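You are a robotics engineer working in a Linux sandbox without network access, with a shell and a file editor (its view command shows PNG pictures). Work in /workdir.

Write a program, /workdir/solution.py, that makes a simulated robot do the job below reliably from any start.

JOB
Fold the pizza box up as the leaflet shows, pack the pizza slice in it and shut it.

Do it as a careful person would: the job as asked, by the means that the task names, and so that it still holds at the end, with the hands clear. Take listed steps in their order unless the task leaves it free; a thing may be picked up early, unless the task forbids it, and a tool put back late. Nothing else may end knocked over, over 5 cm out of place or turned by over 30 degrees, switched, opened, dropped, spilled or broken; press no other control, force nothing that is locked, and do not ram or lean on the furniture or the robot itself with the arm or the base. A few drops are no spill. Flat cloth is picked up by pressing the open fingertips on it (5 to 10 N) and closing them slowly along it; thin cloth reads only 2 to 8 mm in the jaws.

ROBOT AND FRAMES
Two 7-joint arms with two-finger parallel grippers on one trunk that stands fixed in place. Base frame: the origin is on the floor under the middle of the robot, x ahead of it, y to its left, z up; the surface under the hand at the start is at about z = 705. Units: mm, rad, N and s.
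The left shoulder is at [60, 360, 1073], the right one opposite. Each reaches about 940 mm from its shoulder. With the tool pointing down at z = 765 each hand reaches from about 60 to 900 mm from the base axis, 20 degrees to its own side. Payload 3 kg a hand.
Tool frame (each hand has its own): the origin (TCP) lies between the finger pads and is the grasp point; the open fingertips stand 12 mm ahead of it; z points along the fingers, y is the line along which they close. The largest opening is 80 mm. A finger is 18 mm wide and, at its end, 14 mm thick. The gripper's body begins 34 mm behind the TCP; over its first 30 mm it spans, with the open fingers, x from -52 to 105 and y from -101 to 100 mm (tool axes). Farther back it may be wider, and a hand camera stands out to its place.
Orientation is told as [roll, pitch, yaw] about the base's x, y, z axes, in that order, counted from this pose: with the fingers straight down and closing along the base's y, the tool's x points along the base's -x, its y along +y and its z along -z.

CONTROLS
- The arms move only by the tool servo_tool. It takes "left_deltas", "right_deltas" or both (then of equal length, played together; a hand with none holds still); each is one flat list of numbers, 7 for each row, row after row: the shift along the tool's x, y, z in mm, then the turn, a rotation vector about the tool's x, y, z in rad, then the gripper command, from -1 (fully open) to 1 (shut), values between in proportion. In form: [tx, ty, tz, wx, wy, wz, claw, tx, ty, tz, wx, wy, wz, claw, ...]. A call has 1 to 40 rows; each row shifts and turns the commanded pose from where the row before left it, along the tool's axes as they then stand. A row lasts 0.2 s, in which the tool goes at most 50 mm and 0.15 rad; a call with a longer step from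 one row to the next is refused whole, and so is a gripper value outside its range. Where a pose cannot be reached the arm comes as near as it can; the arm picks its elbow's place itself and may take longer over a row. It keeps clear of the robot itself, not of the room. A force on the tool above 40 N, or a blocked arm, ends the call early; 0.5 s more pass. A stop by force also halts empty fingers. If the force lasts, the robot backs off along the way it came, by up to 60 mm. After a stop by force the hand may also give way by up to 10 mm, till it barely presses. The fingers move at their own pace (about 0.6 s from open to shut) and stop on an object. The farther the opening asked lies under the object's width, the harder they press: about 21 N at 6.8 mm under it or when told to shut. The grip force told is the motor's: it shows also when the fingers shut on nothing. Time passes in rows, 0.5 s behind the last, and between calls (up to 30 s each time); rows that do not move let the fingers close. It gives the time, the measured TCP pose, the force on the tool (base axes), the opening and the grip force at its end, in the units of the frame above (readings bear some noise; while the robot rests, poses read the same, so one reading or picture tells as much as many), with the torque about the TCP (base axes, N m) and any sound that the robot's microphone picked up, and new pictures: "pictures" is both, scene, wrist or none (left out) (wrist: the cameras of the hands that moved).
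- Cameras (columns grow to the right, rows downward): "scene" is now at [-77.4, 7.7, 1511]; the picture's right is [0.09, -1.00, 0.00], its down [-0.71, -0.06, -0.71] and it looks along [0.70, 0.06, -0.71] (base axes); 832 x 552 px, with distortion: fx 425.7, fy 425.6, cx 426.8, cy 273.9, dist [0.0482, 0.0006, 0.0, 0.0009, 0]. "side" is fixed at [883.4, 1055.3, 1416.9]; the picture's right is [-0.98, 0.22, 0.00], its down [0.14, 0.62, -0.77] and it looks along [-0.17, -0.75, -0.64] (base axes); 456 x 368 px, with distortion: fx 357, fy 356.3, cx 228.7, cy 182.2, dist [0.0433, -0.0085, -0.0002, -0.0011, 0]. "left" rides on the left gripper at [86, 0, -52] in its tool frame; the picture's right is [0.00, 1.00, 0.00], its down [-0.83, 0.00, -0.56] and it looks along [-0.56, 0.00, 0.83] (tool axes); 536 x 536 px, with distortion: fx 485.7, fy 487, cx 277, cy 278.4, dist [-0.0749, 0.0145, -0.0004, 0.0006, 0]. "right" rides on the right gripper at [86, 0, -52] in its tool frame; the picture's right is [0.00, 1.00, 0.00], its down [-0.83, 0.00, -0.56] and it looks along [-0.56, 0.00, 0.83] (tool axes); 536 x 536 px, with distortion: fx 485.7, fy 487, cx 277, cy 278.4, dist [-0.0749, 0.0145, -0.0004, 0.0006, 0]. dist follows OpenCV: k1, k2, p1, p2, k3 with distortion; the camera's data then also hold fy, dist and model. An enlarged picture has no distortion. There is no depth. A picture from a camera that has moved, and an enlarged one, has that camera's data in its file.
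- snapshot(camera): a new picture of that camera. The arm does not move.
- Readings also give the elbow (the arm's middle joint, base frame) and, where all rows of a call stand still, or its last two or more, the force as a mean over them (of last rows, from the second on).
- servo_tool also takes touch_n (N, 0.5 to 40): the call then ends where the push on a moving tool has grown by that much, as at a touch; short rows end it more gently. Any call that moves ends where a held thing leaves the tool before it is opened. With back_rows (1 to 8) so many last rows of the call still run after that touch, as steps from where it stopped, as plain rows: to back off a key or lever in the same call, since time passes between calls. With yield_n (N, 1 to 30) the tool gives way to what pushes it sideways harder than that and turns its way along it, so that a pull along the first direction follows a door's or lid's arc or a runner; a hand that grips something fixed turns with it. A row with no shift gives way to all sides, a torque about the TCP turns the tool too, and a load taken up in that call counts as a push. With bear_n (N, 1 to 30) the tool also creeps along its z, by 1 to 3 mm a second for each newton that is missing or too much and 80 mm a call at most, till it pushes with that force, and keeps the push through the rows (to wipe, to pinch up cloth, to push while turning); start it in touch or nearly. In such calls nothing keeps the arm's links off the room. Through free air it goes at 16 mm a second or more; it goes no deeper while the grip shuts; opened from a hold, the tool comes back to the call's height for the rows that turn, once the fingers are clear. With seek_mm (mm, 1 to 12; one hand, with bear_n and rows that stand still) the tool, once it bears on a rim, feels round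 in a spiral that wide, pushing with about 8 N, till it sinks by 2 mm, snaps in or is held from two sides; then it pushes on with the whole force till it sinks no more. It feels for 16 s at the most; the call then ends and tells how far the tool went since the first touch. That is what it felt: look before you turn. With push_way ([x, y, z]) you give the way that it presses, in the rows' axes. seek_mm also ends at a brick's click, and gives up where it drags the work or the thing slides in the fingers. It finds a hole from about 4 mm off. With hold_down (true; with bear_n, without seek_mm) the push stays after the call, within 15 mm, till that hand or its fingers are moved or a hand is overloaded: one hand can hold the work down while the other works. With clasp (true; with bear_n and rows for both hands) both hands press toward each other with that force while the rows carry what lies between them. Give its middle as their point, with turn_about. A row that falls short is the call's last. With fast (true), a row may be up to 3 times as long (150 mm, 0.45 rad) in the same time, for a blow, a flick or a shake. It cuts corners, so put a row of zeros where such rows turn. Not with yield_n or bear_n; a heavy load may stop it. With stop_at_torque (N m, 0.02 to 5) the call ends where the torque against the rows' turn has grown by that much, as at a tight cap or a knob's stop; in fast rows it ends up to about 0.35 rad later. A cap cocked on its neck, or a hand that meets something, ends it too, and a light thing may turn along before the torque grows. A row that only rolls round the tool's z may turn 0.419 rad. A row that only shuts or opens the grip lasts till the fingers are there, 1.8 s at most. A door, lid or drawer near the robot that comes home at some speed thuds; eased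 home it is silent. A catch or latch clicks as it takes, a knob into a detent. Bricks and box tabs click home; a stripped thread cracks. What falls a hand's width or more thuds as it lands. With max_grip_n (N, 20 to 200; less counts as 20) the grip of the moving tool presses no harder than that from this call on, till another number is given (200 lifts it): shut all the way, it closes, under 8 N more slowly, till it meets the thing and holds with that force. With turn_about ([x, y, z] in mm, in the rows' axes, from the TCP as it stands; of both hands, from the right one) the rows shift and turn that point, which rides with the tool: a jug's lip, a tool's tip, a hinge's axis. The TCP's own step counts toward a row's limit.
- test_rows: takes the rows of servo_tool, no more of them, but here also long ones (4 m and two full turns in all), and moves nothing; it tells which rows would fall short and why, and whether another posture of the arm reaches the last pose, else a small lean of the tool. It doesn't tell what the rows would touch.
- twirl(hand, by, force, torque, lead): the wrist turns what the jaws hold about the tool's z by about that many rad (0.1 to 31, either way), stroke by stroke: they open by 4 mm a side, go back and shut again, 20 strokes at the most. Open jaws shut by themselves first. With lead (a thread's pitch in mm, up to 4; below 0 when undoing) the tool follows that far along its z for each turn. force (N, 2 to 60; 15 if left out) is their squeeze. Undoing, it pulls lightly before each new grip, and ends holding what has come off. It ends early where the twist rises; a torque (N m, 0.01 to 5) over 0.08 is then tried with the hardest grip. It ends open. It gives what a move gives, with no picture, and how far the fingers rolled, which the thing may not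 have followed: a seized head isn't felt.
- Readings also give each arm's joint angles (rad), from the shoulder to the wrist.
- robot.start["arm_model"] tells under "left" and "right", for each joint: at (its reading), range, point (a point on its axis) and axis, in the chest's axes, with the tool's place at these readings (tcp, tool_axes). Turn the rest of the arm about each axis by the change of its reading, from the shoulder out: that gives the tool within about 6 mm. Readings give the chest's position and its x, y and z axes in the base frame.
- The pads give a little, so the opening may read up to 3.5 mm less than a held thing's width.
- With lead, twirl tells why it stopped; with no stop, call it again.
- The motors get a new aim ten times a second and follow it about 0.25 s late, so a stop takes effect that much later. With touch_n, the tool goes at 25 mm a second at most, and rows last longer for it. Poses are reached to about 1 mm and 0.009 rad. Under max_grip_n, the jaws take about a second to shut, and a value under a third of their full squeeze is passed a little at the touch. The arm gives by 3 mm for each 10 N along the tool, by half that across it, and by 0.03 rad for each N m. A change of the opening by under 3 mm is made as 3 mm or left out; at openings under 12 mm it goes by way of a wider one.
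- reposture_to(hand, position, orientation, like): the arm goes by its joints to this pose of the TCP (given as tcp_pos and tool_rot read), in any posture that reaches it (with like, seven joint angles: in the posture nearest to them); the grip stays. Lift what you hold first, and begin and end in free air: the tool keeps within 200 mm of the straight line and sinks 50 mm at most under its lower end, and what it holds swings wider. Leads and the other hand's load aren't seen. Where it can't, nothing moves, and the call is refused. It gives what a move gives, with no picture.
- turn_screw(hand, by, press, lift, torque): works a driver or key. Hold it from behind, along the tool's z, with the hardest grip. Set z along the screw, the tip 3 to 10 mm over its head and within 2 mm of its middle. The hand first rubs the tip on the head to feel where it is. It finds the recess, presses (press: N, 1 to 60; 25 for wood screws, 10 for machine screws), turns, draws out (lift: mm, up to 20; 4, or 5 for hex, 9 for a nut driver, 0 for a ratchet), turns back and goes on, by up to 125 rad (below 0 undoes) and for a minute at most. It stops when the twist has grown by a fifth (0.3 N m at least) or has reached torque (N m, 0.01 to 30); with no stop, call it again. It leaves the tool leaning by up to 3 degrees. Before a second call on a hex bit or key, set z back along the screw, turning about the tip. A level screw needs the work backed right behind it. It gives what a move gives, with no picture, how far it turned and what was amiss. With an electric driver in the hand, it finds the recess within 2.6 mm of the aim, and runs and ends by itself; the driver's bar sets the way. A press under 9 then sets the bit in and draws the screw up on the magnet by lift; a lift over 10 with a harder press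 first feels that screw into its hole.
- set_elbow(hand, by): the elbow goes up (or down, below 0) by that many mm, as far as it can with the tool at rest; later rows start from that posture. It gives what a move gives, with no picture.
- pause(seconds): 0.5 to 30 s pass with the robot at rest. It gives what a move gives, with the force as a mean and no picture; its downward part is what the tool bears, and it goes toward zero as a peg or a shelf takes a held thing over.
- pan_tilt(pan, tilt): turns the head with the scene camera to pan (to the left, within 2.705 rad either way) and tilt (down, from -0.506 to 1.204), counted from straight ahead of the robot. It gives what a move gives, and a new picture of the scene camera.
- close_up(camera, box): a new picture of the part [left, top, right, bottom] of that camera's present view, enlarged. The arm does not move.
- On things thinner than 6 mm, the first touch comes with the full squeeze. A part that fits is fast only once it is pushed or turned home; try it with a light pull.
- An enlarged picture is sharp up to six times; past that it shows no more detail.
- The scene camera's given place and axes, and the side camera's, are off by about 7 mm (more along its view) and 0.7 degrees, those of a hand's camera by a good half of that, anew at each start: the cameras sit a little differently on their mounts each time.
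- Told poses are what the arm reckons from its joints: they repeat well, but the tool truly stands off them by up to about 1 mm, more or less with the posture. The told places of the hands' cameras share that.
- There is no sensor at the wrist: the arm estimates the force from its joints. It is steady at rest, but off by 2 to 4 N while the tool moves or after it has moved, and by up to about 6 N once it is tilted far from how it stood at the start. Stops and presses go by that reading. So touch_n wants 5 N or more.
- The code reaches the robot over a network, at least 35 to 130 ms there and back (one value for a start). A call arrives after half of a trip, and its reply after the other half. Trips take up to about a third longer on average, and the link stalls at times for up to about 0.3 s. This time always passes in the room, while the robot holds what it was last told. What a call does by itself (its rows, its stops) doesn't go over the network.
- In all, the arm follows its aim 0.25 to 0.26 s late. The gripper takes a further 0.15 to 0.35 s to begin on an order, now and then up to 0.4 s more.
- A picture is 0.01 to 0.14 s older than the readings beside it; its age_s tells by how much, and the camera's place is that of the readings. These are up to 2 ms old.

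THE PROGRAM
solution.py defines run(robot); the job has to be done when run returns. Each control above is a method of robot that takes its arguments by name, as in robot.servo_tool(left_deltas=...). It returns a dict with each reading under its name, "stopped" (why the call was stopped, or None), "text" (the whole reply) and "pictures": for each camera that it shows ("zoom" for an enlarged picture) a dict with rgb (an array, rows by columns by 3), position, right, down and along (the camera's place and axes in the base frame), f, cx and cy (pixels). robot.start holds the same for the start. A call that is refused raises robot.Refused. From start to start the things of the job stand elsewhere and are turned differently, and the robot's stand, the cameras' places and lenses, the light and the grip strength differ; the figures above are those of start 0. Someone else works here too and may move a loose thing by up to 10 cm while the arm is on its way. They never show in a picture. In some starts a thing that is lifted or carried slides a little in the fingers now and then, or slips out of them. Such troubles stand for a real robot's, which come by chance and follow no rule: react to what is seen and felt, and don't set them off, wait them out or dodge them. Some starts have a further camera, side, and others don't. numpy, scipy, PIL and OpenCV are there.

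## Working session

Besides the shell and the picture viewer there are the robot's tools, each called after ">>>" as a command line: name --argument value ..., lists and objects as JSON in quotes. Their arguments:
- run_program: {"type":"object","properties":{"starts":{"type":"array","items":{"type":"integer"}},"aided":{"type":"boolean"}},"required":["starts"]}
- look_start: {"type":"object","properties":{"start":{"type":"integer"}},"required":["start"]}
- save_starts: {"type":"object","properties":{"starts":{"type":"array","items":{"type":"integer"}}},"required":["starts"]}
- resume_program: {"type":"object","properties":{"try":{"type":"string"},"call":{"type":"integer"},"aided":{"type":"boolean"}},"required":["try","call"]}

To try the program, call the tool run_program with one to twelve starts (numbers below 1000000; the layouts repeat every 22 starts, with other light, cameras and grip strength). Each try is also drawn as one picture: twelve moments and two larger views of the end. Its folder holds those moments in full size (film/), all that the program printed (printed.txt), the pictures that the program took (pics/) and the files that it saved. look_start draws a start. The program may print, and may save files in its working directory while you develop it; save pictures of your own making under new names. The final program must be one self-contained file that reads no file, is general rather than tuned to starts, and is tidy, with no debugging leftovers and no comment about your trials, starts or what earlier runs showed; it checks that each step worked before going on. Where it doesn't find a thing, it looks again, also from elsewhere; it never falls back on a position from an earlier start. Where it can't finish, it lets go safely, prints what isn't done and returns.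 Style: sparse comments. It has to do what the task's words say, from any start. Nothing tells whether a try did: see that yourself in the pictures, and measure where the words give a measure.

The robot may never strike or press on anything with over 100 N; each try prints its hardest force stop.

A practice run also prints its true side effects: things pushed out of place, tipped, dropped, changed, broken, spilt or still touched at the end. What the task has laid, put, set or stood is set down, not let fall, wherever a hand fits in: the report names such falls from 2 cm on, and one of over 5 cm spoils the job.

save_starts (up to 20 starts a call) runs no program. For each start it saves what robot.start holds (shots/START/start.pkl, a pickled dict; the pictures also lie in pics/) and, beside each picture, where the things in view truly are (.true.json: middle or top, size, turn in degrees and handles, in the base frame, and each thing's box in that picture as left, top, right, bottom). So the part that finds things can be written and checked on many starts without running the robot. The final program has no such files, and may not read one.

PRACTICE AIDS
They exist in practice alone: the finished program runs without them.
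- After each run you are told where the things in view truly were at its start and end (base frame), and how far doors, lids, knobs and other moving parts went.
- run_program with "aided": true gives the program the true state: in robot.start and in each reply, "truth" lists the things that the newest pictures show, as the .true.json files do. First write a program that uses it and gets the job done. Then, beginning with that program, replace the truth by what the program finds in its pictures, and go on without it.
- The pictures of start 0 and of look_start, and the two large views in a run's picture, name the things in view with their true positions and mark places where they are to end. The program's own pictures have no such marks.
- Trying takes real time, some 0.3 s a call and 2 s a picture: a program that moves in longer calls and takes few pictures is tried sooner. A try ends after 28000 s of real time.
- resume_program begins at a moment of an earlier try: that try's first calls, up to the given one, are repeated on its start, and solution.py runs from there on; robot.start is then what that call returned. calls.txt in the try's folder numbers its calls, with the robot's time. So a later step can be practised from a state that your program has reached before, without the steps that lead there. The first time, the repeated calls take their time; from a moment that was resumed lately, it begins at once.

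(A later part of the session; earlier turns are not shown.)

```bash
cd /workdir; ls; ls dev runs; cat dev/lib.py dev/boxm.py
```

```text
__pycache__
dev
pics
runs
shots
solution.py
start0
dev:
blank.png
boxm.py
crop.py
e1.py
e2.py
e3.py
e4.py
e5.py
e6.py
e7.py
e8.py
e9.py
grip.png
kin.py
leaf.png
lib.py
mk
mock.py
ortho.png
ortho_raw.png
ov0.png
ov1.png
piv.py
steps.py
summ.py
util.py

runs:
003_start0
004_start0
005_start0
006_start20
007_start20
008_start20
009_start20
010_start20
011_start20
012_start20
013_start20
014_start20
015_start20
016_start20
017_start20
018_start20
019_start20
020_start20
021_start20
022_start20
023_start20
024_start20
025_start20
import numpy as np
from scipy.spatial.transform import Rotation as Rot
R0=np.diag([-1.,1,-1])
np.set_printoptions(suppress=True)
HANDS=('left','right')
rad=np.radians
def A(*x): return np.array(x,float)
def unit(v): v=np.asarray(v,float); return v/np.linalg.norm(v)
def rpy(r): return Rot.from_euler('xyz',r).as_matrix()@R0
def rv(w): return Rot.from_rotvec(w).as_matrix()
def Rz(d): return rv([0,0,rad(d)])
def ori(yaw,lu=0,lv=0):
    """tool down at yaw (deg), then leaned: body toward +u by lu, toward +v by lv"""
    return rv(rad([-lv,lu,0]))@Rz(yaw)@R0
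TIP=A(0,0,12)
def claw_of(gap): return float(np.clip(1-gap/40,-1,1))
class Rig:
    def __init__(s,robot):
        s.robot=robot; s.r=robot.start; s.cmd={}; s.claw={}
        s.log=open('log.txt','w')
        s.o=np.zeros(3); s.B=np.eye(3); s.a={}; s.mock=hasattr(robot,'worst') and isinstance(robot.worst,dict); s.n=0
        if s.mock: robot.g=s
        for h in HANDS:
            s.sync(h); g=s.r[h+'_finger_gap']; s.claw[h]=1. if g<3 else claw_of(g)
    def sync(s,h): s.cmd[h]=(np.array(s.r[h+'_tcp_pos'],float),rpy(s.r[h+'_tool_rot']))
    def frame(s,x,y,yaw,z=705.): s.o=A(x,y,z); s.B=Rz(yaw)
    def W(s,p,R,pt=TIP):
        R=s.B@R; return (s.o+s.B@np.asarray(p,float)-R@pt,R)
    def tip(s,h,pt=TIP): return s.B.T@(np.array(s.r[h+'_tcp_pos'])+rpy(s.r[h+'_tool_rot'])@pt-s.o)
    def F(s,h): return s.B.T@np.array(s.r[h+'_contact_force'])
    def dense(s,h,way,step,turn=0.13):
        p,R=s.cmd[h]; c=s.claw[h]; out=[]
        for w in way:
            q,Q=w[:2]; c=w[2] if len(w)>2 and w[2] is not None else c; st=w[3] if len(w)>3 else step
            a=Rot.from_matrix(R.T@Q).as_rotvec()
            n=int(max(1,np.ceil(np.linalg.norm(q-p)/st-1e-6),np.ceil(np.linalg.norm(a)/turn)))
            out+=[(p+(q-p)*i/n,R@rv(a*i/n),c) for i in range(1,n+1)]
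            p,R=q,Q
        return out
    def go(s,left=None,right=None,step=40,pictures='none',**o):
        P={h:s.dense(h,w,step) for h,w in (('left',left),('right',right)) if w}
        n=max(map(len,P.values()))
        for h in P: P[h]+=[P[h][-1]]*(n-len(P[h]))
        for k in range(0,n,40):
            a={}
            for h in P:
                p,R=s.cmd[h]; rows=[]
                for q,Q,c in P[h][k:k+40]:
                    rows+=[*(R.T@(q-p)),*Rot.from_matrix(R.T@Q).as_rotvec(),c]; p,R=q,Q
                a[h+'_deltas']=[float(x) for x in rows]; s.cmd[h]=(p,R); s.claw[h]=c
            s.n+=1; s.r=s.robot.servo_tool(**a,pictures=pictures if k+40>=n else 'none',**o)
            s.log.write(s.r['text']+'\n\n'); s.log.flush()
            ex=[l for l in s.r['text'].split('\n') if not any(l.startswith(x) for x in('t:','left_','right_','chest','head','left joints','right joints','stops so'))]
            if ex and ex[0] and 'as much as was asked' not in ex[0]: print('  !',s.r['t'],' | '.join(ex)[:260])
            if s.r['stopped'] or 'bear_n' in o or 'out of reach' in s.r['text']:
                for h in P: s.sync(h)
            if s.r['stopped']: break
        return s.r
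    def ang(s,*cams,upd=False):
        if s.mock: return ''
        T={}
        for c in cams or ('scene',):
            s.n+=1; T.update(things(s.robot.snapshot(camera=c)))
        s.T=T; a={TRUE[n[10:]]:t['now'] for n,t in T.items() if n[10:] in TRUE and 'now' in t}; s.true=a
        b=T.get('pizza box')
        if upd:
            s.a.update(a)
            P=[(A(*PANELS[TRUE[n[10:]]][1]),A(*t['pivot'][:2])) for n,t in T.items() if n[10:] in TRUE and (TRUE[n[10:]] in('near','far','front','back') or (TRUE[n[10:]] in('lid','flap') and abs(s.a.get('back',0))+abs(s.a.get('lid',0))<8))]
            if b: P.append((A(0,0),A(*b['centre'][:2])))
            if len(P)>1:
                X,Y=np.array([p[0] for p in P]),np.array([p[1] for p in P]); x,y=X-X.mean(0),Y-Y.mean(0)
                w=np.arctan2((x[:,0]*y[:,1]-x[:,1]*y[:,0]).sum(),(x*y).sum()); o=Y.mean(0)-Rz(np.degrees(w))[:2,:2]@X.mean(0)
                s.frame(o[0],o[1],np.degrees(w))
        old=getattr(s,'said',{}); new={n:v for n,v in a.items() if abs(v-old.get(n,0))>1.5}; s.said={**old,**new}
        return ' '.join(f"{n}={v:.0f}" for n,v in sorted(new.items()))+(f" @{b['centre'][0]:.0f},{b['centre'][1]:.0f},{b['yaw']:.0f}"+(f" tilt{b['tilt']}" if b['tilt'] else '') if b else '')
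    def mark(s,tag,*cams):
        if s.mock: s.robot.report(tag)
        else: print(f'[{s.n}] {tag}:',s.ang(*cams,upd=True) if cams else '')
    def show(s,h,tag=''): print(tag,h[0],'tip',s.tip(h).round(1),'F',s.F(h).round(1))
def things(r): return {t['name']:t for t in r.get('truth',[])}
def mirror(P): return [(-u,v) for u,v in P[::-1]]
def sym(P): return P+mirror(P)
_SIDE=[(76.5,-70.7),(135.8,-70.7),(135.8,70.7),(76.5,70.7)]
_EAR=[(79,70.7),(134,70.7),(134,111),(124.5,130.3),(79,130.3)]
_WING=[(72,139),(80,141),(89,147),(99,158),(110,175),(120,194),(120,245),(72,264)]
# name: parent, point on crease, way from crease to free edge, outline
PANELS={'base':(None,None,None,sym([(76.5,-74.1),(76.5,74.1)])),
 'front':('base',(0,-74.1),(0,-1),sym([(76.5,-133),(76.5,-74.1)])),
 'top':('front',(0,-133),(0,-1),sym([(72,-140),(72,-133)])),
 'inner':('top',(0,-140),(0,-1),sym([(22.5,-197.5),(24.5,-200),(54,-200),(56,-197.5),(69,-197.5),(72,-140)])),
 'back':('base',(0,74.1),(0,1),sym([(76.5,74.1),(76.5,133)])),
 'lid':('back',(0,133),(0,1),sym([(72,133),(72,271)])),
 'flap':('lid',(0,271),(0,1),sym([(67,271),(56,320.5)]))}
for n,k in(('near',-1),('far',1)):
    f=lambda P,j=1:[(k*u,j*v) for u,v in P]
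    PANELS[n]=('base',(k*76.5,0),(k,0),f(_SIDE))
    PANELS[n+'_front']=(n,(k*106,-70.7),(0,-1),f(_EAR,-1))
    PANELS[n+'_back']=(n,(k*106,70.7),(0,1),f(_EAR))
    PANELS[n+'_wing']=('lid',(k*72,202),(k,0),f(_WING))
def placed(name,ang):
    """rotation and shift that carry the panel from the flat blank to its folded place"""
    par,h,n,_=PANELS[name]
    if par is None: return np.eye(3),np.zeros(3)
    R,t=placed(par,ang); h=A(*h,1.5); Q=rv(np.cross(A(*n,0),[0,0,1])*rad(ang.get(name,0)))
    return R@Q,t+R@(h-Q@h)
TRUE={'left side':'near','right side':'far','left front ear':'near_front','left back ear':'near_back','right front ear':'far_front','right back ear':'far_back','front wall':'front','wall top':'top','inner wall':'inner','back wall':'back','lid':'lid','lid flap':'flap','left lid wing':'near_wing','right lid wing':'far_wing'}
```

```bash
cd /workdir; cat dev/steps.py; for e in e5 e6 e7 e8 e9; do echo "## $e"; cat dev/$e.py; done; cat dev/mk dev/crop.py dev/util.py
```

```text
CAMS=('side','scene','left','right')
Z=A(0,0,1)
def up(g,h,z=150):
    p,R=g.cmd[h]; return (A(p[0],p[1],max(p[2],705+z)),R)
def swing(g,h,p,R,claw=None,z=150):
    """way up, over and round to a pose; the wrist turns the way its range allows"""
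    a=up(g,h,z); mid=90 if h=='right' else -90
    def yaw(R):
        Q=R@R0; y=np.degrees(2*np.arctan2(*Rot.from_matrix(Q).as_quat()[[2,3]])); return (y-mid+185)%360-185+mid if h=="right" else (y-mid+175)%360-175+mid
    y0,y1=yaw(a[1]),yaw(R); b=A(p[0],p[1],max(p[2],705+z))
    n=int(abs(y1-y0)//100)
    return [a]+[(a[0]+(b-a[0])*i/(n+1),ori(y0+(y1-y0)*i/(n+1)),claw) for i in range(1,n+1)]+[(b,R,claw)]
def low(R,gap=0):
    """how far the lowest corner of the fingertips lies under their middle"""
    return 8*abs(R[2,0])+(gap/2+13)*abs(R[2,1])
def press(g,h,u,v,R,force=25,gap=80,z=3,hold=True):
    W=g.W; z+=low(R,gap); c=claw_of(gap)
    g.go(**{h:swing(g,h,*W((u,v,z+100),R),claw=c)+[(*W((u,v,z+12),R),c,25),(*W((u,v,z+1),R),c,5)]})
    if g.mock: return
    p,Q=g.cmd[h]
    g.go(**{h:[(p,Q)]*8},bear_n=force,hold_down=hold,push_way=[float(x) for x in Q.T@A(0,0,-1)])
def crease(g,name,at):
    """point on the crease, way out, way up, in the box frame"""
    par,c,n,_=PANELS[name]; n=A(*n,0); c=A(*c,1.5)+at*np.abs(n[[1,0,2]])
    if name=='top': c+=3.5*n
    Q,t=placed(par,g.a); return Q@c+t,Q@n,Q[:,2]
def lift(g,h,name,at,L,R,to=45,force=9,z=100):
    W=g.W; c,n,k=crease(g,name,at); s=-np.sign(R[:,1]@n); E=A(0,14*s,12); c[2]=0
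    P=lambda r,z:W(c+n*r+z*Z,R,E)
    g.go(**{h:swing(g,h,*P(L+10,80),claw=1,z=z)+[(*P(L+7,10),1,25),(*P(L+6,0 if g.mock else -2),1,2)]})
    z0=g.tip(h,E)[2]+0.4; r=L-4
    if not g.mock:
        g.go(**{h:[P(L+6,z0),P(L+3,z0)]},step=1.5); F0=g.F(h)@n
        for r in L-np.arange(0,14,1.5):
            g.go(**{h:[P(r,z0)]},step=1.5)
            if g.F(h)@n-F0>force or g.r['stopped']: break
        print('   edge',round(L-r,1),'F',g.F(h).round(1),'tip',g.tip(h,E).round(1))
    g.a[name]=to/2
    g.go(**{h:[(*P(r-(L-3)*(1-np.cos(rad(t))),z0+(L-3)*np.sin(rad(t))),1,1.5 if t<=10 else 2.5) for t in range(5,to+1,5)]})
    if not g.mock: print('   lifted F',g.F(h).round(1),g.ang('side'))
    g.a[name]=to*0.45
    g.go(**{h:[(*P((L+4)*np.cos(rad(t)),(L+4)*np.sin(rad(t))),1,10) for t in np.linspace(to-10,30,4)]+[P(L+15,32)]})
def push(g,h,name,at,L,R,to=135,wait=8,d=15):
    W=g.W; c,n,k=crease(g,name,at); s=-np.sign(R[:,1]@n); t0=g.a[name]+(g.a.get('inner',0) if name=='top' else 0); d=min(d,L*np.sin(rad(t0))-8)
    def P(r,t,out=0):
        E=A(0,(14+d/3)*s,12-d)
        if t>108: E=A(0,14*s,12); r-=d*1.05
        return W(c+r*(n*np.cos(rad(t))+k*np.sin(rad(t)))-1.5*(k*np.cos(rad(t))-n*np.sin(rad(t)))+out*n,R,E)
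    g.go(**{h:[(*P(L,t0+15,30),1,15),(*P(L,t0,12),1,10)]})
    g.a[name]=0 if g.mock else 70
    g.go(**{h:[(*P(L-1,t),1,5) for t in np.linspace(t0,to,14)]})
    g.a[name]=to
    if g.mock: g.go(**{h:[P(L-1,to)]})
    else:
        print('   pushed F',g.F(h).round(1),g.ang('side'))
        if wait: g.robot.pause(seconds=wait)
    g.a[name]=t1=0.62*(to-14)
    g.go(**{h:[(*P(L,t),1,8) for t in np.linspace(to,t1-12,7)]+[P(L,t1-12,20)]})
def drag(g,h,x,y,yaw,at=(0,30),force=15):
    R=ori(-90 if h=='left' else 90); W=g.W
    press(g,h,*at,R,force=force,hold=False); z=g.tip(h)[2]
    g.frame(x,y,yaw)
    g.go(**{h:[W((*at,z),R)]},step=15,bear_n=force); g.show(h,'dragged')
    g.go(**{h:[up(g,h,120)]})
def begin(robot):
    g=Rig(robot); T=things(robot.start)
    c=A(*T['pizza box']['centre']); g.frame(c[0],c[1],T['pizza box']['yaw']); return g
def ear(g,h,name,yaw,to=138,wait=8,r=44,z=51):
    W=g.W; side=name.split('_')[0]; k=-1 if side=='near' else 1; j=-1 if name.endswith('front') else 1
    Rt=placed(name,{side:90})[0].T@ori(yaw)
    def P(t,s=87,dz=0):
        Q,o=placed(name,{side:s,name:t}); return W(Q@A(k*(76.5+z),j*(70.7+r),1.5)+o+dz*Z,Q@Rt,A(0,0,0))
    t0=g.a.get(name,0); s0=g.a[side]; c=claw_of(40)
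    g.go(**{h:swing(g,h,*P(t0,s0,45),claw=c,z=110)+[(*P(t0,s0),c,20),(*P(t0,s0),1)]},max_grip_n=20)
    g.go(**{h:[P(t0,s0)]*3+[P(t0)]})
    if not g.mock: print('   gap',g.r[h+'_finger_gap'],g.F(h).round(1))
    g.a[side]=87; g.a[name]=t0
    g.go(**{h:[P(t) for t in np.linspace(t0,to,20)]})
    g.a[name]=to
    if not g.mock:
        print('   turned F',g.F(h).round(1),g.ang('side'))
        if wait: g.robot.pause(seconds=wait)
    g.a[name]=t1=0.6*to; g.a[side]=s0; c=claw_of(24)
    g.go(**{h:[P(t) for t in np.linspace(to,t1,8)]+[P(t1,s0)]+[(*P(t1,s0),c)]*3+[P(t1,s0,50)]})
def park(g,h):
    p=A(480,330,950) if h=='left' else A(480,-200,950); R=ori(-90 if h=='left' else 90)
    g.go(**{h:swing(g,h,p,R)})
def carry(g,h,yaw=0,to=93,psi=112,wait=8):
    W=g.W; t0,i0=g.a['top'],g.a.get('inner',0); b0=t0+i0; Rt=placed('inner',dict(top=90))[0].T@ori(yaw)
    def P(a,b,dz=0):
        ang=dict(front=a,top=t0*b/b0,inner=i0*b/b0); Q,o=placed('inner',ang)
        return W(Q@A(0,-190,1.5)+o+dz*Z,Q@Rt,A(0,0,0))
    c=claw_of(40)
    g.go(**{h:swing(g,h,*P(0,b0,45),claw=c,z=110)+[(*P(0,b0),c,20),(*P(0,b0),1)]},max_grip_n=20)
    g.go(**{h:[P(0,b0)]*3})
    if not g.mock: print('   gap',g.r[h+'_finger_gap'],g.F(h).round(1))
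    B=lambda a:b0+(psi-b0)*a/to-a
    for a0,a1 in((0,30),(30,60),(60,to)):
        g.go(**{h:[(*P(a,B(a)),1,5) for a in np.linspace(a0,a1,5)]})
        if not g.mock: print('   carried',a1,g.F(h).round(1),g.ang('side'))
    g.robot.pause(seconds=wait)
    a,b=55,psi-55; c=claw_of(40)
    g.go(**{h:[P(x,psi-x) for x in np.linspace(to,a,5)]+[(*P(a,b),c)]*3+[P(a,b,40)]})
def roll(g,h,yaw=0,G=45):
    W=g.W; s=np.sign(ori(yaw)[1,1])
    def P(v,z,l,gap=G): return (*W((0,v,z),ori(yaw,0,-l),A(0,-s*gap/2,12)),claw_of(gap))
    def sh(t):
        if not g.mock: print('  ',t,'gap',g.r[h+'_finger_gap'],g.F(h).round(1),g.ang('side'),[l for l in g.r['text'].split('\n') if 'sound' in l])
    p=P(-165,58,40)
    g.go(**{h:swing(g,h,*P(-180,110,40)[:2],claw=p[2],z=130)+[(*p,20)]},max_grip_n=50)
    for v,z,l,a,b in((-122,41,42,55,100),(-98,43,46,65,100),(-77,45,46,88,80),(-76.5,45,25,90,100),(-76,42,0,90,120)):
        if g.mock: g.a.update(front=a,top=b/2,inner=b/2)
        g.go(**{h:[(*P(v,z,l),5)]}); sh(v)
    if g.mock: g.a.update(top=90,inner=90)
    g.go(**{h:[P(-76,42-(G-x)*0.5,0,x) for x in np.arange(G-3,20,-3)]}); sh('21')
    g.go(**{h:[P(-75.6,30,0,x) for x in(18,15,12)]+[(*P(-75.6,30,0,10)[:2],1)]*4}); sh('shut')
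    c=claw_of(24)
    g.go(**{h:[(*P(-75.6,30,0,10)[:2],c)]*3+[(*P(-75.6,90,0,10)[:2],c)]}); sh('open')
## e5
def run(robot):
    g=begin(robot); x,y,yaw,lr,ll,at=robot.args if g.mock and robot.args else (570,200,0,-12,3,-35)
    drag(g,'left',x,y,yaw); g.mark('drag','side','scene')
    g.go(left=swing(g,'left',*g.W((-100,100,150),ori(-90))))
    press(g,'right',0,-168,ori(90,0,lr),30); g.mark('hold','side')
    fold(g,'left','near',at,59.3,ori(-90,0,ll)); g.mark('near','side')
    fold(g,'left','far',at,59.3,ori(-90,0,ll)); g.mark('far','side','scene')
## e6
def run(robot):
    g=Rig(robot); g.mark('x','side')
    for name,k in(('near',1),('far',-1)):
        R=ori(-90,5*k,2)
        lift(g,'left',name,-35,59.3,R,to=65); g.mark('lift','side')
        if g.a[name]<15: continue
        for to,w in ((110,2),(110,6),(110,30),(110,30),(135,20)) if k>0 else ((135,20),):
            push(g,'left',name,-35,59.3,ori(-90,0,2),to,w); g.mark(f'{name} {w}','side')
## e7
def run(robot):
    g=Rig(robot)
    if g.mock:
        g.frame(*robot.args); g.a.update(near=80,far=80); park(g,'left')
    g.mark('x','side')
    press(g,'right',0,-168,ori(90,0,-12),12); g.mark('hold','side')
    for n,y in(('far_back',-90),('near_back',90)):
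        ear(g,'left',n,y); g.mark(n,'side')
    press(g,'left',0,120,ori(-90,0,20),12); g.mark('hold','side')
    for n in('near_front','far_front'):
        ear(g,'right',n,90); g.mark(n,'side')
## e8
def run(robot):
    g=Rig(robot); h='right'
    if g.mock:
        g.frame(*robot.args); g.a.update(near=80,far=80,near_front=82,near_back=82,far_front=82,far_back=82); park(g,'right')
    g.mark('x','side')
    press(g,'left',0,120,ori(-90,0,20),25); g.mark('hold','side')
    lift(g,h,'top',0,61,ori(0,0,5),to=70); g.mark('lift','side')
    push(g,h,'top',0,61,ori(0),to=140); g.mark('push','side')
    carry(g,h); g.mark('carry','side')
## e9
def run(robot):
    g=Rig(robot); h='right'; g.mark('x','side'); W=g.W; yaw=0; G=45; s=1
    def P(v,z,l,gap=G): return (*W((0,v,z),ori(yaw,0,-l),A(0,-s*gap/2,12)),claw_of(gap))
    def sh(t): print('  ',t,'gap',g.r[h+'_finger_gap'],g.tip(h,A(0,-G/2,12)).round(1),g.F(h).round(1),g.ang('side'))
    p=P(-165,58,40)
    g.go(**{h:swing(g,h,*P(-180,110,40)[:2],claw=p[2],z=130)+[(*p,20)]},max_grip_n=50)
    g.go(right=[(*P(v,z,l),5) for v,z,l in((-122,41,42),(-98,43,46),(-77,45,46),(-76.5,52,20))]); sh('20')
    g.go(right=[(*P(-76.5,57,0),5)]); sh('0'); robot.snapshot(camera='right')
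    for f in(10,18,26,26):
        p,R=g.cmd[h]; g.go(right=[(p,R)]*15,bear_n=f); sh(f)
    robot.snapshot(camera='right')
#!/bin/bash
cd /workdir; cat dev/lib.py dev/boxm.py $(for x in "$@"; do echo dev/$x.py; done) > solution.py; python3 -m py_compile solution.py
import sys,glob; sys.path.insert(0,'/workdir/dev')
from util import *
run=sys.argv[1]; P=[float(x) for x in sys.argv[2].split(',')]; half=float(sys.argv[3]); out=[]
for n in sys.argv[4:]:
    f=glob.glob(f'/workdir/runs/{run}*/pics/{n}*.png')[0]; c=load(f); m=project(c,P); r=half*c['f']/((np.array(P)-c['position'])@c['along']); s=200/r
    out.append(cv2.warpAffine(c['rgb'],np.array([[s,0,200-s*m[0]],[0,s,200-s*m[1]]]),(400,400),flags=cv2.INTER_CUBIC))
while len(out)%min(3,len(out)): out.append(out[0]*0)
k=min(3,len(out)); Image.fromarray(np.vstack([np.hstack(out[i:i+k]) for i in range(0,len(out),k)])).save('/tmp/c.png')
import json, pickle, glob, numpy as np, cv2
from PIL import Image
def load(path):
    c=json.load(open(path.replace('.png','.json')))
    c={k:(np.array(v) if isinstance(v,list) else v) for k,v in c.items()}
    c['rgb']=np.array(Image.open(path).convert('RGB'))
    return c
def project(c,P):
    d=np.asarray(P,float)-c['position']
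    z=d@c['along']; x=d@c['right']/z; y=d@c['down']/z
    if c.get('dist') is not None:
        k1,k2,p1,p2,k3=c['dist']; r2=x*x+y*y; g=1+k1*r2+k2*r2*r2+k3*r2**3
        x,y=x*g+2*p1*x*y+p2*(r2+2*x*x), y*g+p1*(r2+2*y*y)+2*p2*x*y
    return np.stack([c['f']*x+c['cx'],c.get('fy',c['f'])*y+c['cy']],-1)
def ortho(c,o,yaw,ur,vr,z,s):
    u=np.arange(ur[0],ur[1],1/s); v=np.arange(vr[0],vr[1],1/s)
    V,U=np.meshgrid(v,u)
    P=np.stack([o[0]+U*np.cos(yaw)-V*np.sin(yaw),o[1]+U*np.sin(yaw)+V*np.cos(yaw),np.full_like(U,z)],-1)
    m=project(c,P).astype(np.float32)
    return cv2.remap(c['rgb'],m[...,0],m[...,1],cv2.INTER_CUBIC)
def truth(s):
    T={}
    for f in glob.glob(f'/workdir/shots/{s}/pics/*.true.json'):
        for t in json.load(open(f))['things']: T[t['name']]=t
    return T
```

```bash
cd /workdir; ls runs/025_start20 runs/025_start20/pics; cat runs/025_start20/printed.txt; tail -20 runs/025_start20/calls.txt; cat dev/mock.py dev/kin.py
```

```text
runs/025_start20:
calls.txt
film
film.png
log.txt
pics
printed.txt
solution.py

runs/025_start20/pics:
175_side.json
175_side.png
178_side.json
178_side.png
180_side.json
180_side.png
181_right.json
181_right.png
183_side.json
183_side.png
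185_side.json
185_side.png
188_side.json
188_side.png
190_side.json
190_side.png
191_right.json
191_right.png
[0] x: far=78 far_back=82 far_front=82 front=50 inner=47 near=79 near_back=82 near_front=82 top=11 @594,172,-7
   20 gap 45.1 [  0.  -76.2  53.8] [-1.  -0.7  4.7] far_front=94 front=90 inner=76 near_front=91 top=14 @594,172,-7
   0 gap 43.4 [  1.  -76.   65.2] [-4.8 -7.2 15.5] far_front=96 inner=80 near_front=93 @594,172,-7
   10 gap 44.4 [  1.1 -76.2  59.8] [-1.8 -2.4  8.1] far=80 inner=86 top=15 @594,172,-7
   18 gap 44.5 [  2.1 -75.2  46.4] [-1.4 -0.5 12.1] far=82 inner=99 near=82 top=18 @594,172,-7
   26 gap 46.4 [  1.6 -74.7  20.9] [-0.7  0.2 11.7] far=84 inner=108 near=84 near_front=90 top=26 @594,172,-7
   26 gap 46.6 [  1.8 -74.3  20.8] [-6.4 -4.5 27.8] near_front=92 @594,172,-7
136 400.4 s servo_tool
137 400.4 s snapshot
138 409.0 s pause
139 412.4 s servo_tool
140 412.5 s snapshot
141 415.8 s servo_tool
142 421.1 s servo_tool
143 421.2 s snapshot
144 422.3 s servo_tool
145 422.4 s snapshot
146 422.4 s snapshot
147 426.0 s servo_tool
148 426.0 s snapshot
149 429.6 s servo_tool
150 429.6 s snapshot
151 433.7 s servo_tool
152 433.8 s snapshot
153 437.3 s servo_tool
154 437.4 s snapshot
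155 437.4 s snapshot
import sys,pickle,os; sys.path.insert(0,'/workdir/dev')
from kin import *
import cv2
def hand_boxes(gap):
    B=[((-24,-102,-70),(24,102,-34),'body'),((-32,-104,-100),(32,104,-70),'body'),((-52,-16,-82),(-30,16,-45),'block'),((72,-16,-76),(105,16,-41),'cam'),((30,-6,-92),(80,6,-62),'cam')]
    g=gap/2
    for k in(-1,1):
        for w,z0,z1,n in((14,0,12,'tip'),(19,-12,0,'tip'),(26,-34,-12,'tip')):
            B.append(((-9.5,min(k*g,k*(g+w)),z0),(9.5,max(k*g,k*(g+w)),z1),n))
    return B
def box_pts(B,st=12):
    P=[]
    for lo,hi,n in B:
        ax=[np.linspace(a,b,int(np.ceil((b-a)/st))+1) for a,b in zip(lo,hi)]
        P.append(np.stack(np.meshgrid(*ax),-1).reshape(-1,3))
    return np.vstack(P)
def sdf(B,P):
    D=[]
    for lo,hi,n in B:
        c=(np.add(lo,hi))/2; h=(np.subtract(hi,lo))/2; d=np.abs(P-c)-h
        D.append((np.linalg.norm(np.maximum(d,0),axis=1)+np.minimum(d.max(1),0)).min())
    return np.array(D)
class Mock:
    Refused=Exception; mock=True
    def __init__(s,start,mod):
        s.start=pickle.load(open(f'/workdir/shots/{start}/start.pkl','rb')); s.mod=mod
        s.arm={h:Arm(s.start['arm_model'][h],np.array(s.start['chest position']),h) for h in('left','right')}
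        s.q={h:np.array(s.arm[h].q0) for h in s.arm}; s.pose={h:(np.array(s.start[h+'_tcp_pos']),mod.rpy(s.start[h+'_tool_rot'])) for h in s.arm}
        s.gap={h:80. for h in s.arm}; s.t=0; s.worst={}; s.g=None; s.plate=None; s.quiet=False; s.all=[]
        s.pts={}
        for n,(_,_,_,o) in mod.PANELS.items():
            o=np.array(o,np.float32); U,V=np.meshgrid(np.arange(o[:,0].min(),o[:,0].max()+1,6),np.arange(o[:,1].min(),o[:,1].max()+1,6))
            P=[(u,v) for u,v in zip(U.ravel(),V.ravel()) if cv2.pointPolygonTest(o,(float(u),float(v)),False)>=0]
            for a,b in zip(o,np.roll(o,1,0)): P+=list(np.linspace(a,b,int(np.linalg.norm(a-b)/4)+2))
            s.pts[n]=np.c_[np.array(P),np.full(len(P),1.5)]
    def note(s,k,v,w=''):
        if k not in s.worst or v<s.worst[k][0]: s.worst[k]=(v,w)
    def check(s,moved):
        g=s.g; S={h:s.arm[h].spheres(s.q[h]) for h in s.arm}; B={h:hand_boxes(s.gap[h]) for h in s.arm}
        HP={h:box_pts(B[h])@s.pose[h][1].T+s.pose[h][0] for h in s.arm}
        d=np.linalg.norm(S['left'][0][:,None]-S['right'][0][None],axis=2)-S['left'][1][:,None]-S['right'][1][None]
        s.note('arms',d.min(),'%d-%d'%np.unravel_index(d.argmin(),d.shape))
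        for h,o in(('left','right'),('right','left')):
            d=np.linalg.norm(HP[h][:,None]-S[o][0][None],axis=2)-S[o][1]; s.note('arms',d.min(),h[0]+'hand-%d'%d.min(0).argmin())
            d=sdf(B[o],(HP[h]-s.pose[o][0])@s.pose[o][1]); s.note('arms',d.min(),o[0]+B[o][d.argmin()][2])
        for h in s.arm:
            p,R=s.pose[h]; Bb=[b for b in B[h] if b[2]!='tip']
            s.note(h[0]+'tab',min((box_pts(Bb,300)@R.T+p)[:,2].min(),(S[h][0][:,2]-S[h][1]).min())-705)
            if g is not None:
                for n,P in s.pts.items():
                    Q,t=s.mod.placed(n,g.a); Pw=(P@Q.T+t)@g.B.T+g.o
                    d=sdf(Bb,(Pw-p)@R)-1.5; s.note(h[0]+'box',d.min(),Bb[d.argmin()][2]+'/'+n)
                    d=np.linalg.norm(Pw[:,None]-S[h][0][None],axis=2)-S[h][1]; s.note(h[0]+'box',d.min(),'arm/'+n)
            if s.plate is not None:
                P=HP[h]; r=np.hypot(*(P[:,:2]-s.plate).T)
                s.note('plate',min(np.maximum(r-85,P[:,2]-722).min(),np.maximum(r-58,P[:,2]-743).min()))
    def report(s,tag):
        lim={'arms':15,'ltab':8,'rtab':8,'lbox':4,'rbox':4,'lreach':12,'rreach':12,'llim':5,'rlim':5,'plate':8,'lerr':-1,'rerr':-1,'lhop':-15,'rhop':-15}
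        bad={k:v for k,v in s.worst.items() if v[0]<lim[k]}
        s.all.append((tag,dict(s.worst)))
        if not s.quiet: print(f'{tag:14s}',' '.join(f"{'**' if k in bad else ''}{k}={v[0]:.0f}{'('+v[1]+')' if v[1] else ''}" for k,v in sorted(s.worst.items()) if v[0]<lim[k]+(20 if lim[k]>0 else 0)))
        s.worst={}
    def reply(s,stopped=None):
        r=dict(s.start); r['stopped']=stopped; r['text']=''; r['t']=s.t
        for h in s.arm:
            p,R=s.pose[h]; r[h+'_tcp_pos']=list(p); r[h+'_tool_rot']=list(Rot.from_matrix(R@s.mod.R0).as_euler('xyz')); r[h+'_finger_gap']=s.gap[h]; r[h+'_joint angles']=list(s.q[h])
        return r
    def servo_tool(s,left_deltas=None,right_deltas=None,**o):
        D={h:np.reshape(d,(-1,7)) for h,d in(('left',left_deltas),('right',right_deltas)) if d}
        n=len(next(iter(D.values()))); assert n<=40; acc=99
        for i in range(n):
            for h in D:
                x=D[h][i]; assert np.linalg.norm(x[:3])<=50 and np.linalg.norm(x[3:6])<=0.15
                p,R=s.pose[h]; p=p+R@x[:3]; R=R@Rot.from_rotvec(x[3:6]).as_matrix(); s.pose[h]=(p,R); s.gap[h]=40*(1-x[6])
                a=s.arm[h]; q,e=a.ik(p,R,s.q[h]); s.note(h[0]+'hop',-np.degrees(np.abs(q-s.q[h]).max())/2); s.q[h]=q; s.note(h[0]+'err',-e)
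                P=a.fk(q)[2]; s.note(h[0]+'reach',719.4-np.linalg.norm(P[4]-P[0]))
                m=np.minimum(q-a.lim[:,0],a.lim[:,1]-q); s.note(h[0]+'lim',np.degrees(m.min()),'q%d'%(m.argmin()+1))
                acc+=np.linalg.norm(x[:3])+200*np.linalg.norm(x[3:6])
            if acc>15 or i==n-1: s.check(D); acc=0
        s.t+=0.2*n+0.6
        return s.reply()
    def pause(s,seconds): s.t+=seconds; return s.reply()
    def snapshot(s,camera): return s.reply()
if __name__=='__main__':
    import importlib.util
    os.chdir('/tmp')
    sp=importlib.util.spec_from_file_location('sol','/workdir/solution.py'); mod=importlib.util.module_from_spec(sp); sp.loader.exec_module(mod)
    m=Mock(int(sys.argv[1]),mod); m.args=[float(x) for x in sys.argv[2:]]
    from util import truth
    m.start['truth']=list(truth(int(sys.argv[1])).values())
    T=truth(int(sys.argv[1])%22); m.plate=np.array(T['pizza plate']['centre'][:2])
    mod.run(m); print('t',m.t)
import numpy as np
from scipy.spatial.transform import Rotation as Rot
class Arm:
    def __init__(s,m,chest,side):
        s.side=side
        s.q0=np.array(m['at']); s.lim=np.array(m['range']); s.pt=np.array(m['point'])+chest
        s.ax=np.array(m['axis'],float); s.ax/=np.linalg.norm(s.ax,axis=1)[:,None]
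        s.tcp=np.array(m['tcp'])+chest; s.R=Rot.from_matrix(np.array(m['tool_axes']).T).as_matrix()
        s.K=[np.cross(np.eye(3),a) for a in s.ax]
    def fk(s,q):
        R=np.eye(3); t=np.zeros(3); P=[]; Z=[]
        for i in range(7):
            P.append(R@s.pt[i]+t); Z.append(R@s.ax[i])
            d=q[i]-s.q0[i]; K=s.K[i]; Q=np.eye(3)+np.sin(d)*K+(1-np.cos(d))*K@K
            t=t+R@(s.pt[i]-Q@s.pt[i]); R=R@Q
        return R@s.tcp+t,R@s.R,np.array(P),np.array(Z)
    def ik(s,p,R,q,n=60):
        q=np.array(q,float)
        for k in range(n):
            p1,R1,P,Z=s.fk(q)
            e=np.r_[(p-p1)/300,Rot.from_matrix(R@R1.T).as_rotvec()]
            if np.abs(e).max()<3e-4 and k: break
            J=np.vstack([np.cross(Z,p1-P).T/300,Z.T])
            Ji=J.T@np.linalg.inv(J@J.T+1e-3*np.eye(6))
            dq=Ji@e
            dq*=min(1,0.25/(np.abs(dq).max()+1e-9))
            q=np.clip(q+dq,s.lim[:,0],s.lim[:,1])
        return q,np.abs(e).max()*300
    def spheres(s,q):
        p,R,P,Z=s.fk(q)
        el,wr=P[3],P[4]
        f=Z[4]*np.sign(Z[4]@(wr-el)); b=Z[5]*(-1 if s.side=='left' else 1)
        e=np.cross(R[:,2],Z[5]); e*=np.sign(e@(p-wr))
        S=[(el+Z[3]*k,62) for k in(-45,45)]
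        S+=[(wr-f*k,58) for k in(300,250,200)]
        S+=[(wr-f*170+b*35,55),(wr-f*120+b*75,48),(wr-f*60+b*82,46),(wr+b*75,55),(wr+b*10,55),(wr+e*45,55)]
        S+=[(p+R@[0,0,-k],r) for k,r in((250,46),(205,50),(165,48),(135,48))]
        S+=[(p+R@[-50,50 if s.side=='left' else -50,-133],32)]
        return np.array([c for c,r in S]),np.array([r for c,r in S],float)
```

```bash
cd /workdir; python3 -c "
from PIL import Image
a=[Image.open(f'runs/025_start20/pics/{n}_right.png') for n in (181,191)]
im=Image.new('RGB',(1072,536)); im.paste(a[0],(0,0)); im.paste(a[1],(536,0)); im.save('/tmp/c.png')"
```

```text
(no output)
```

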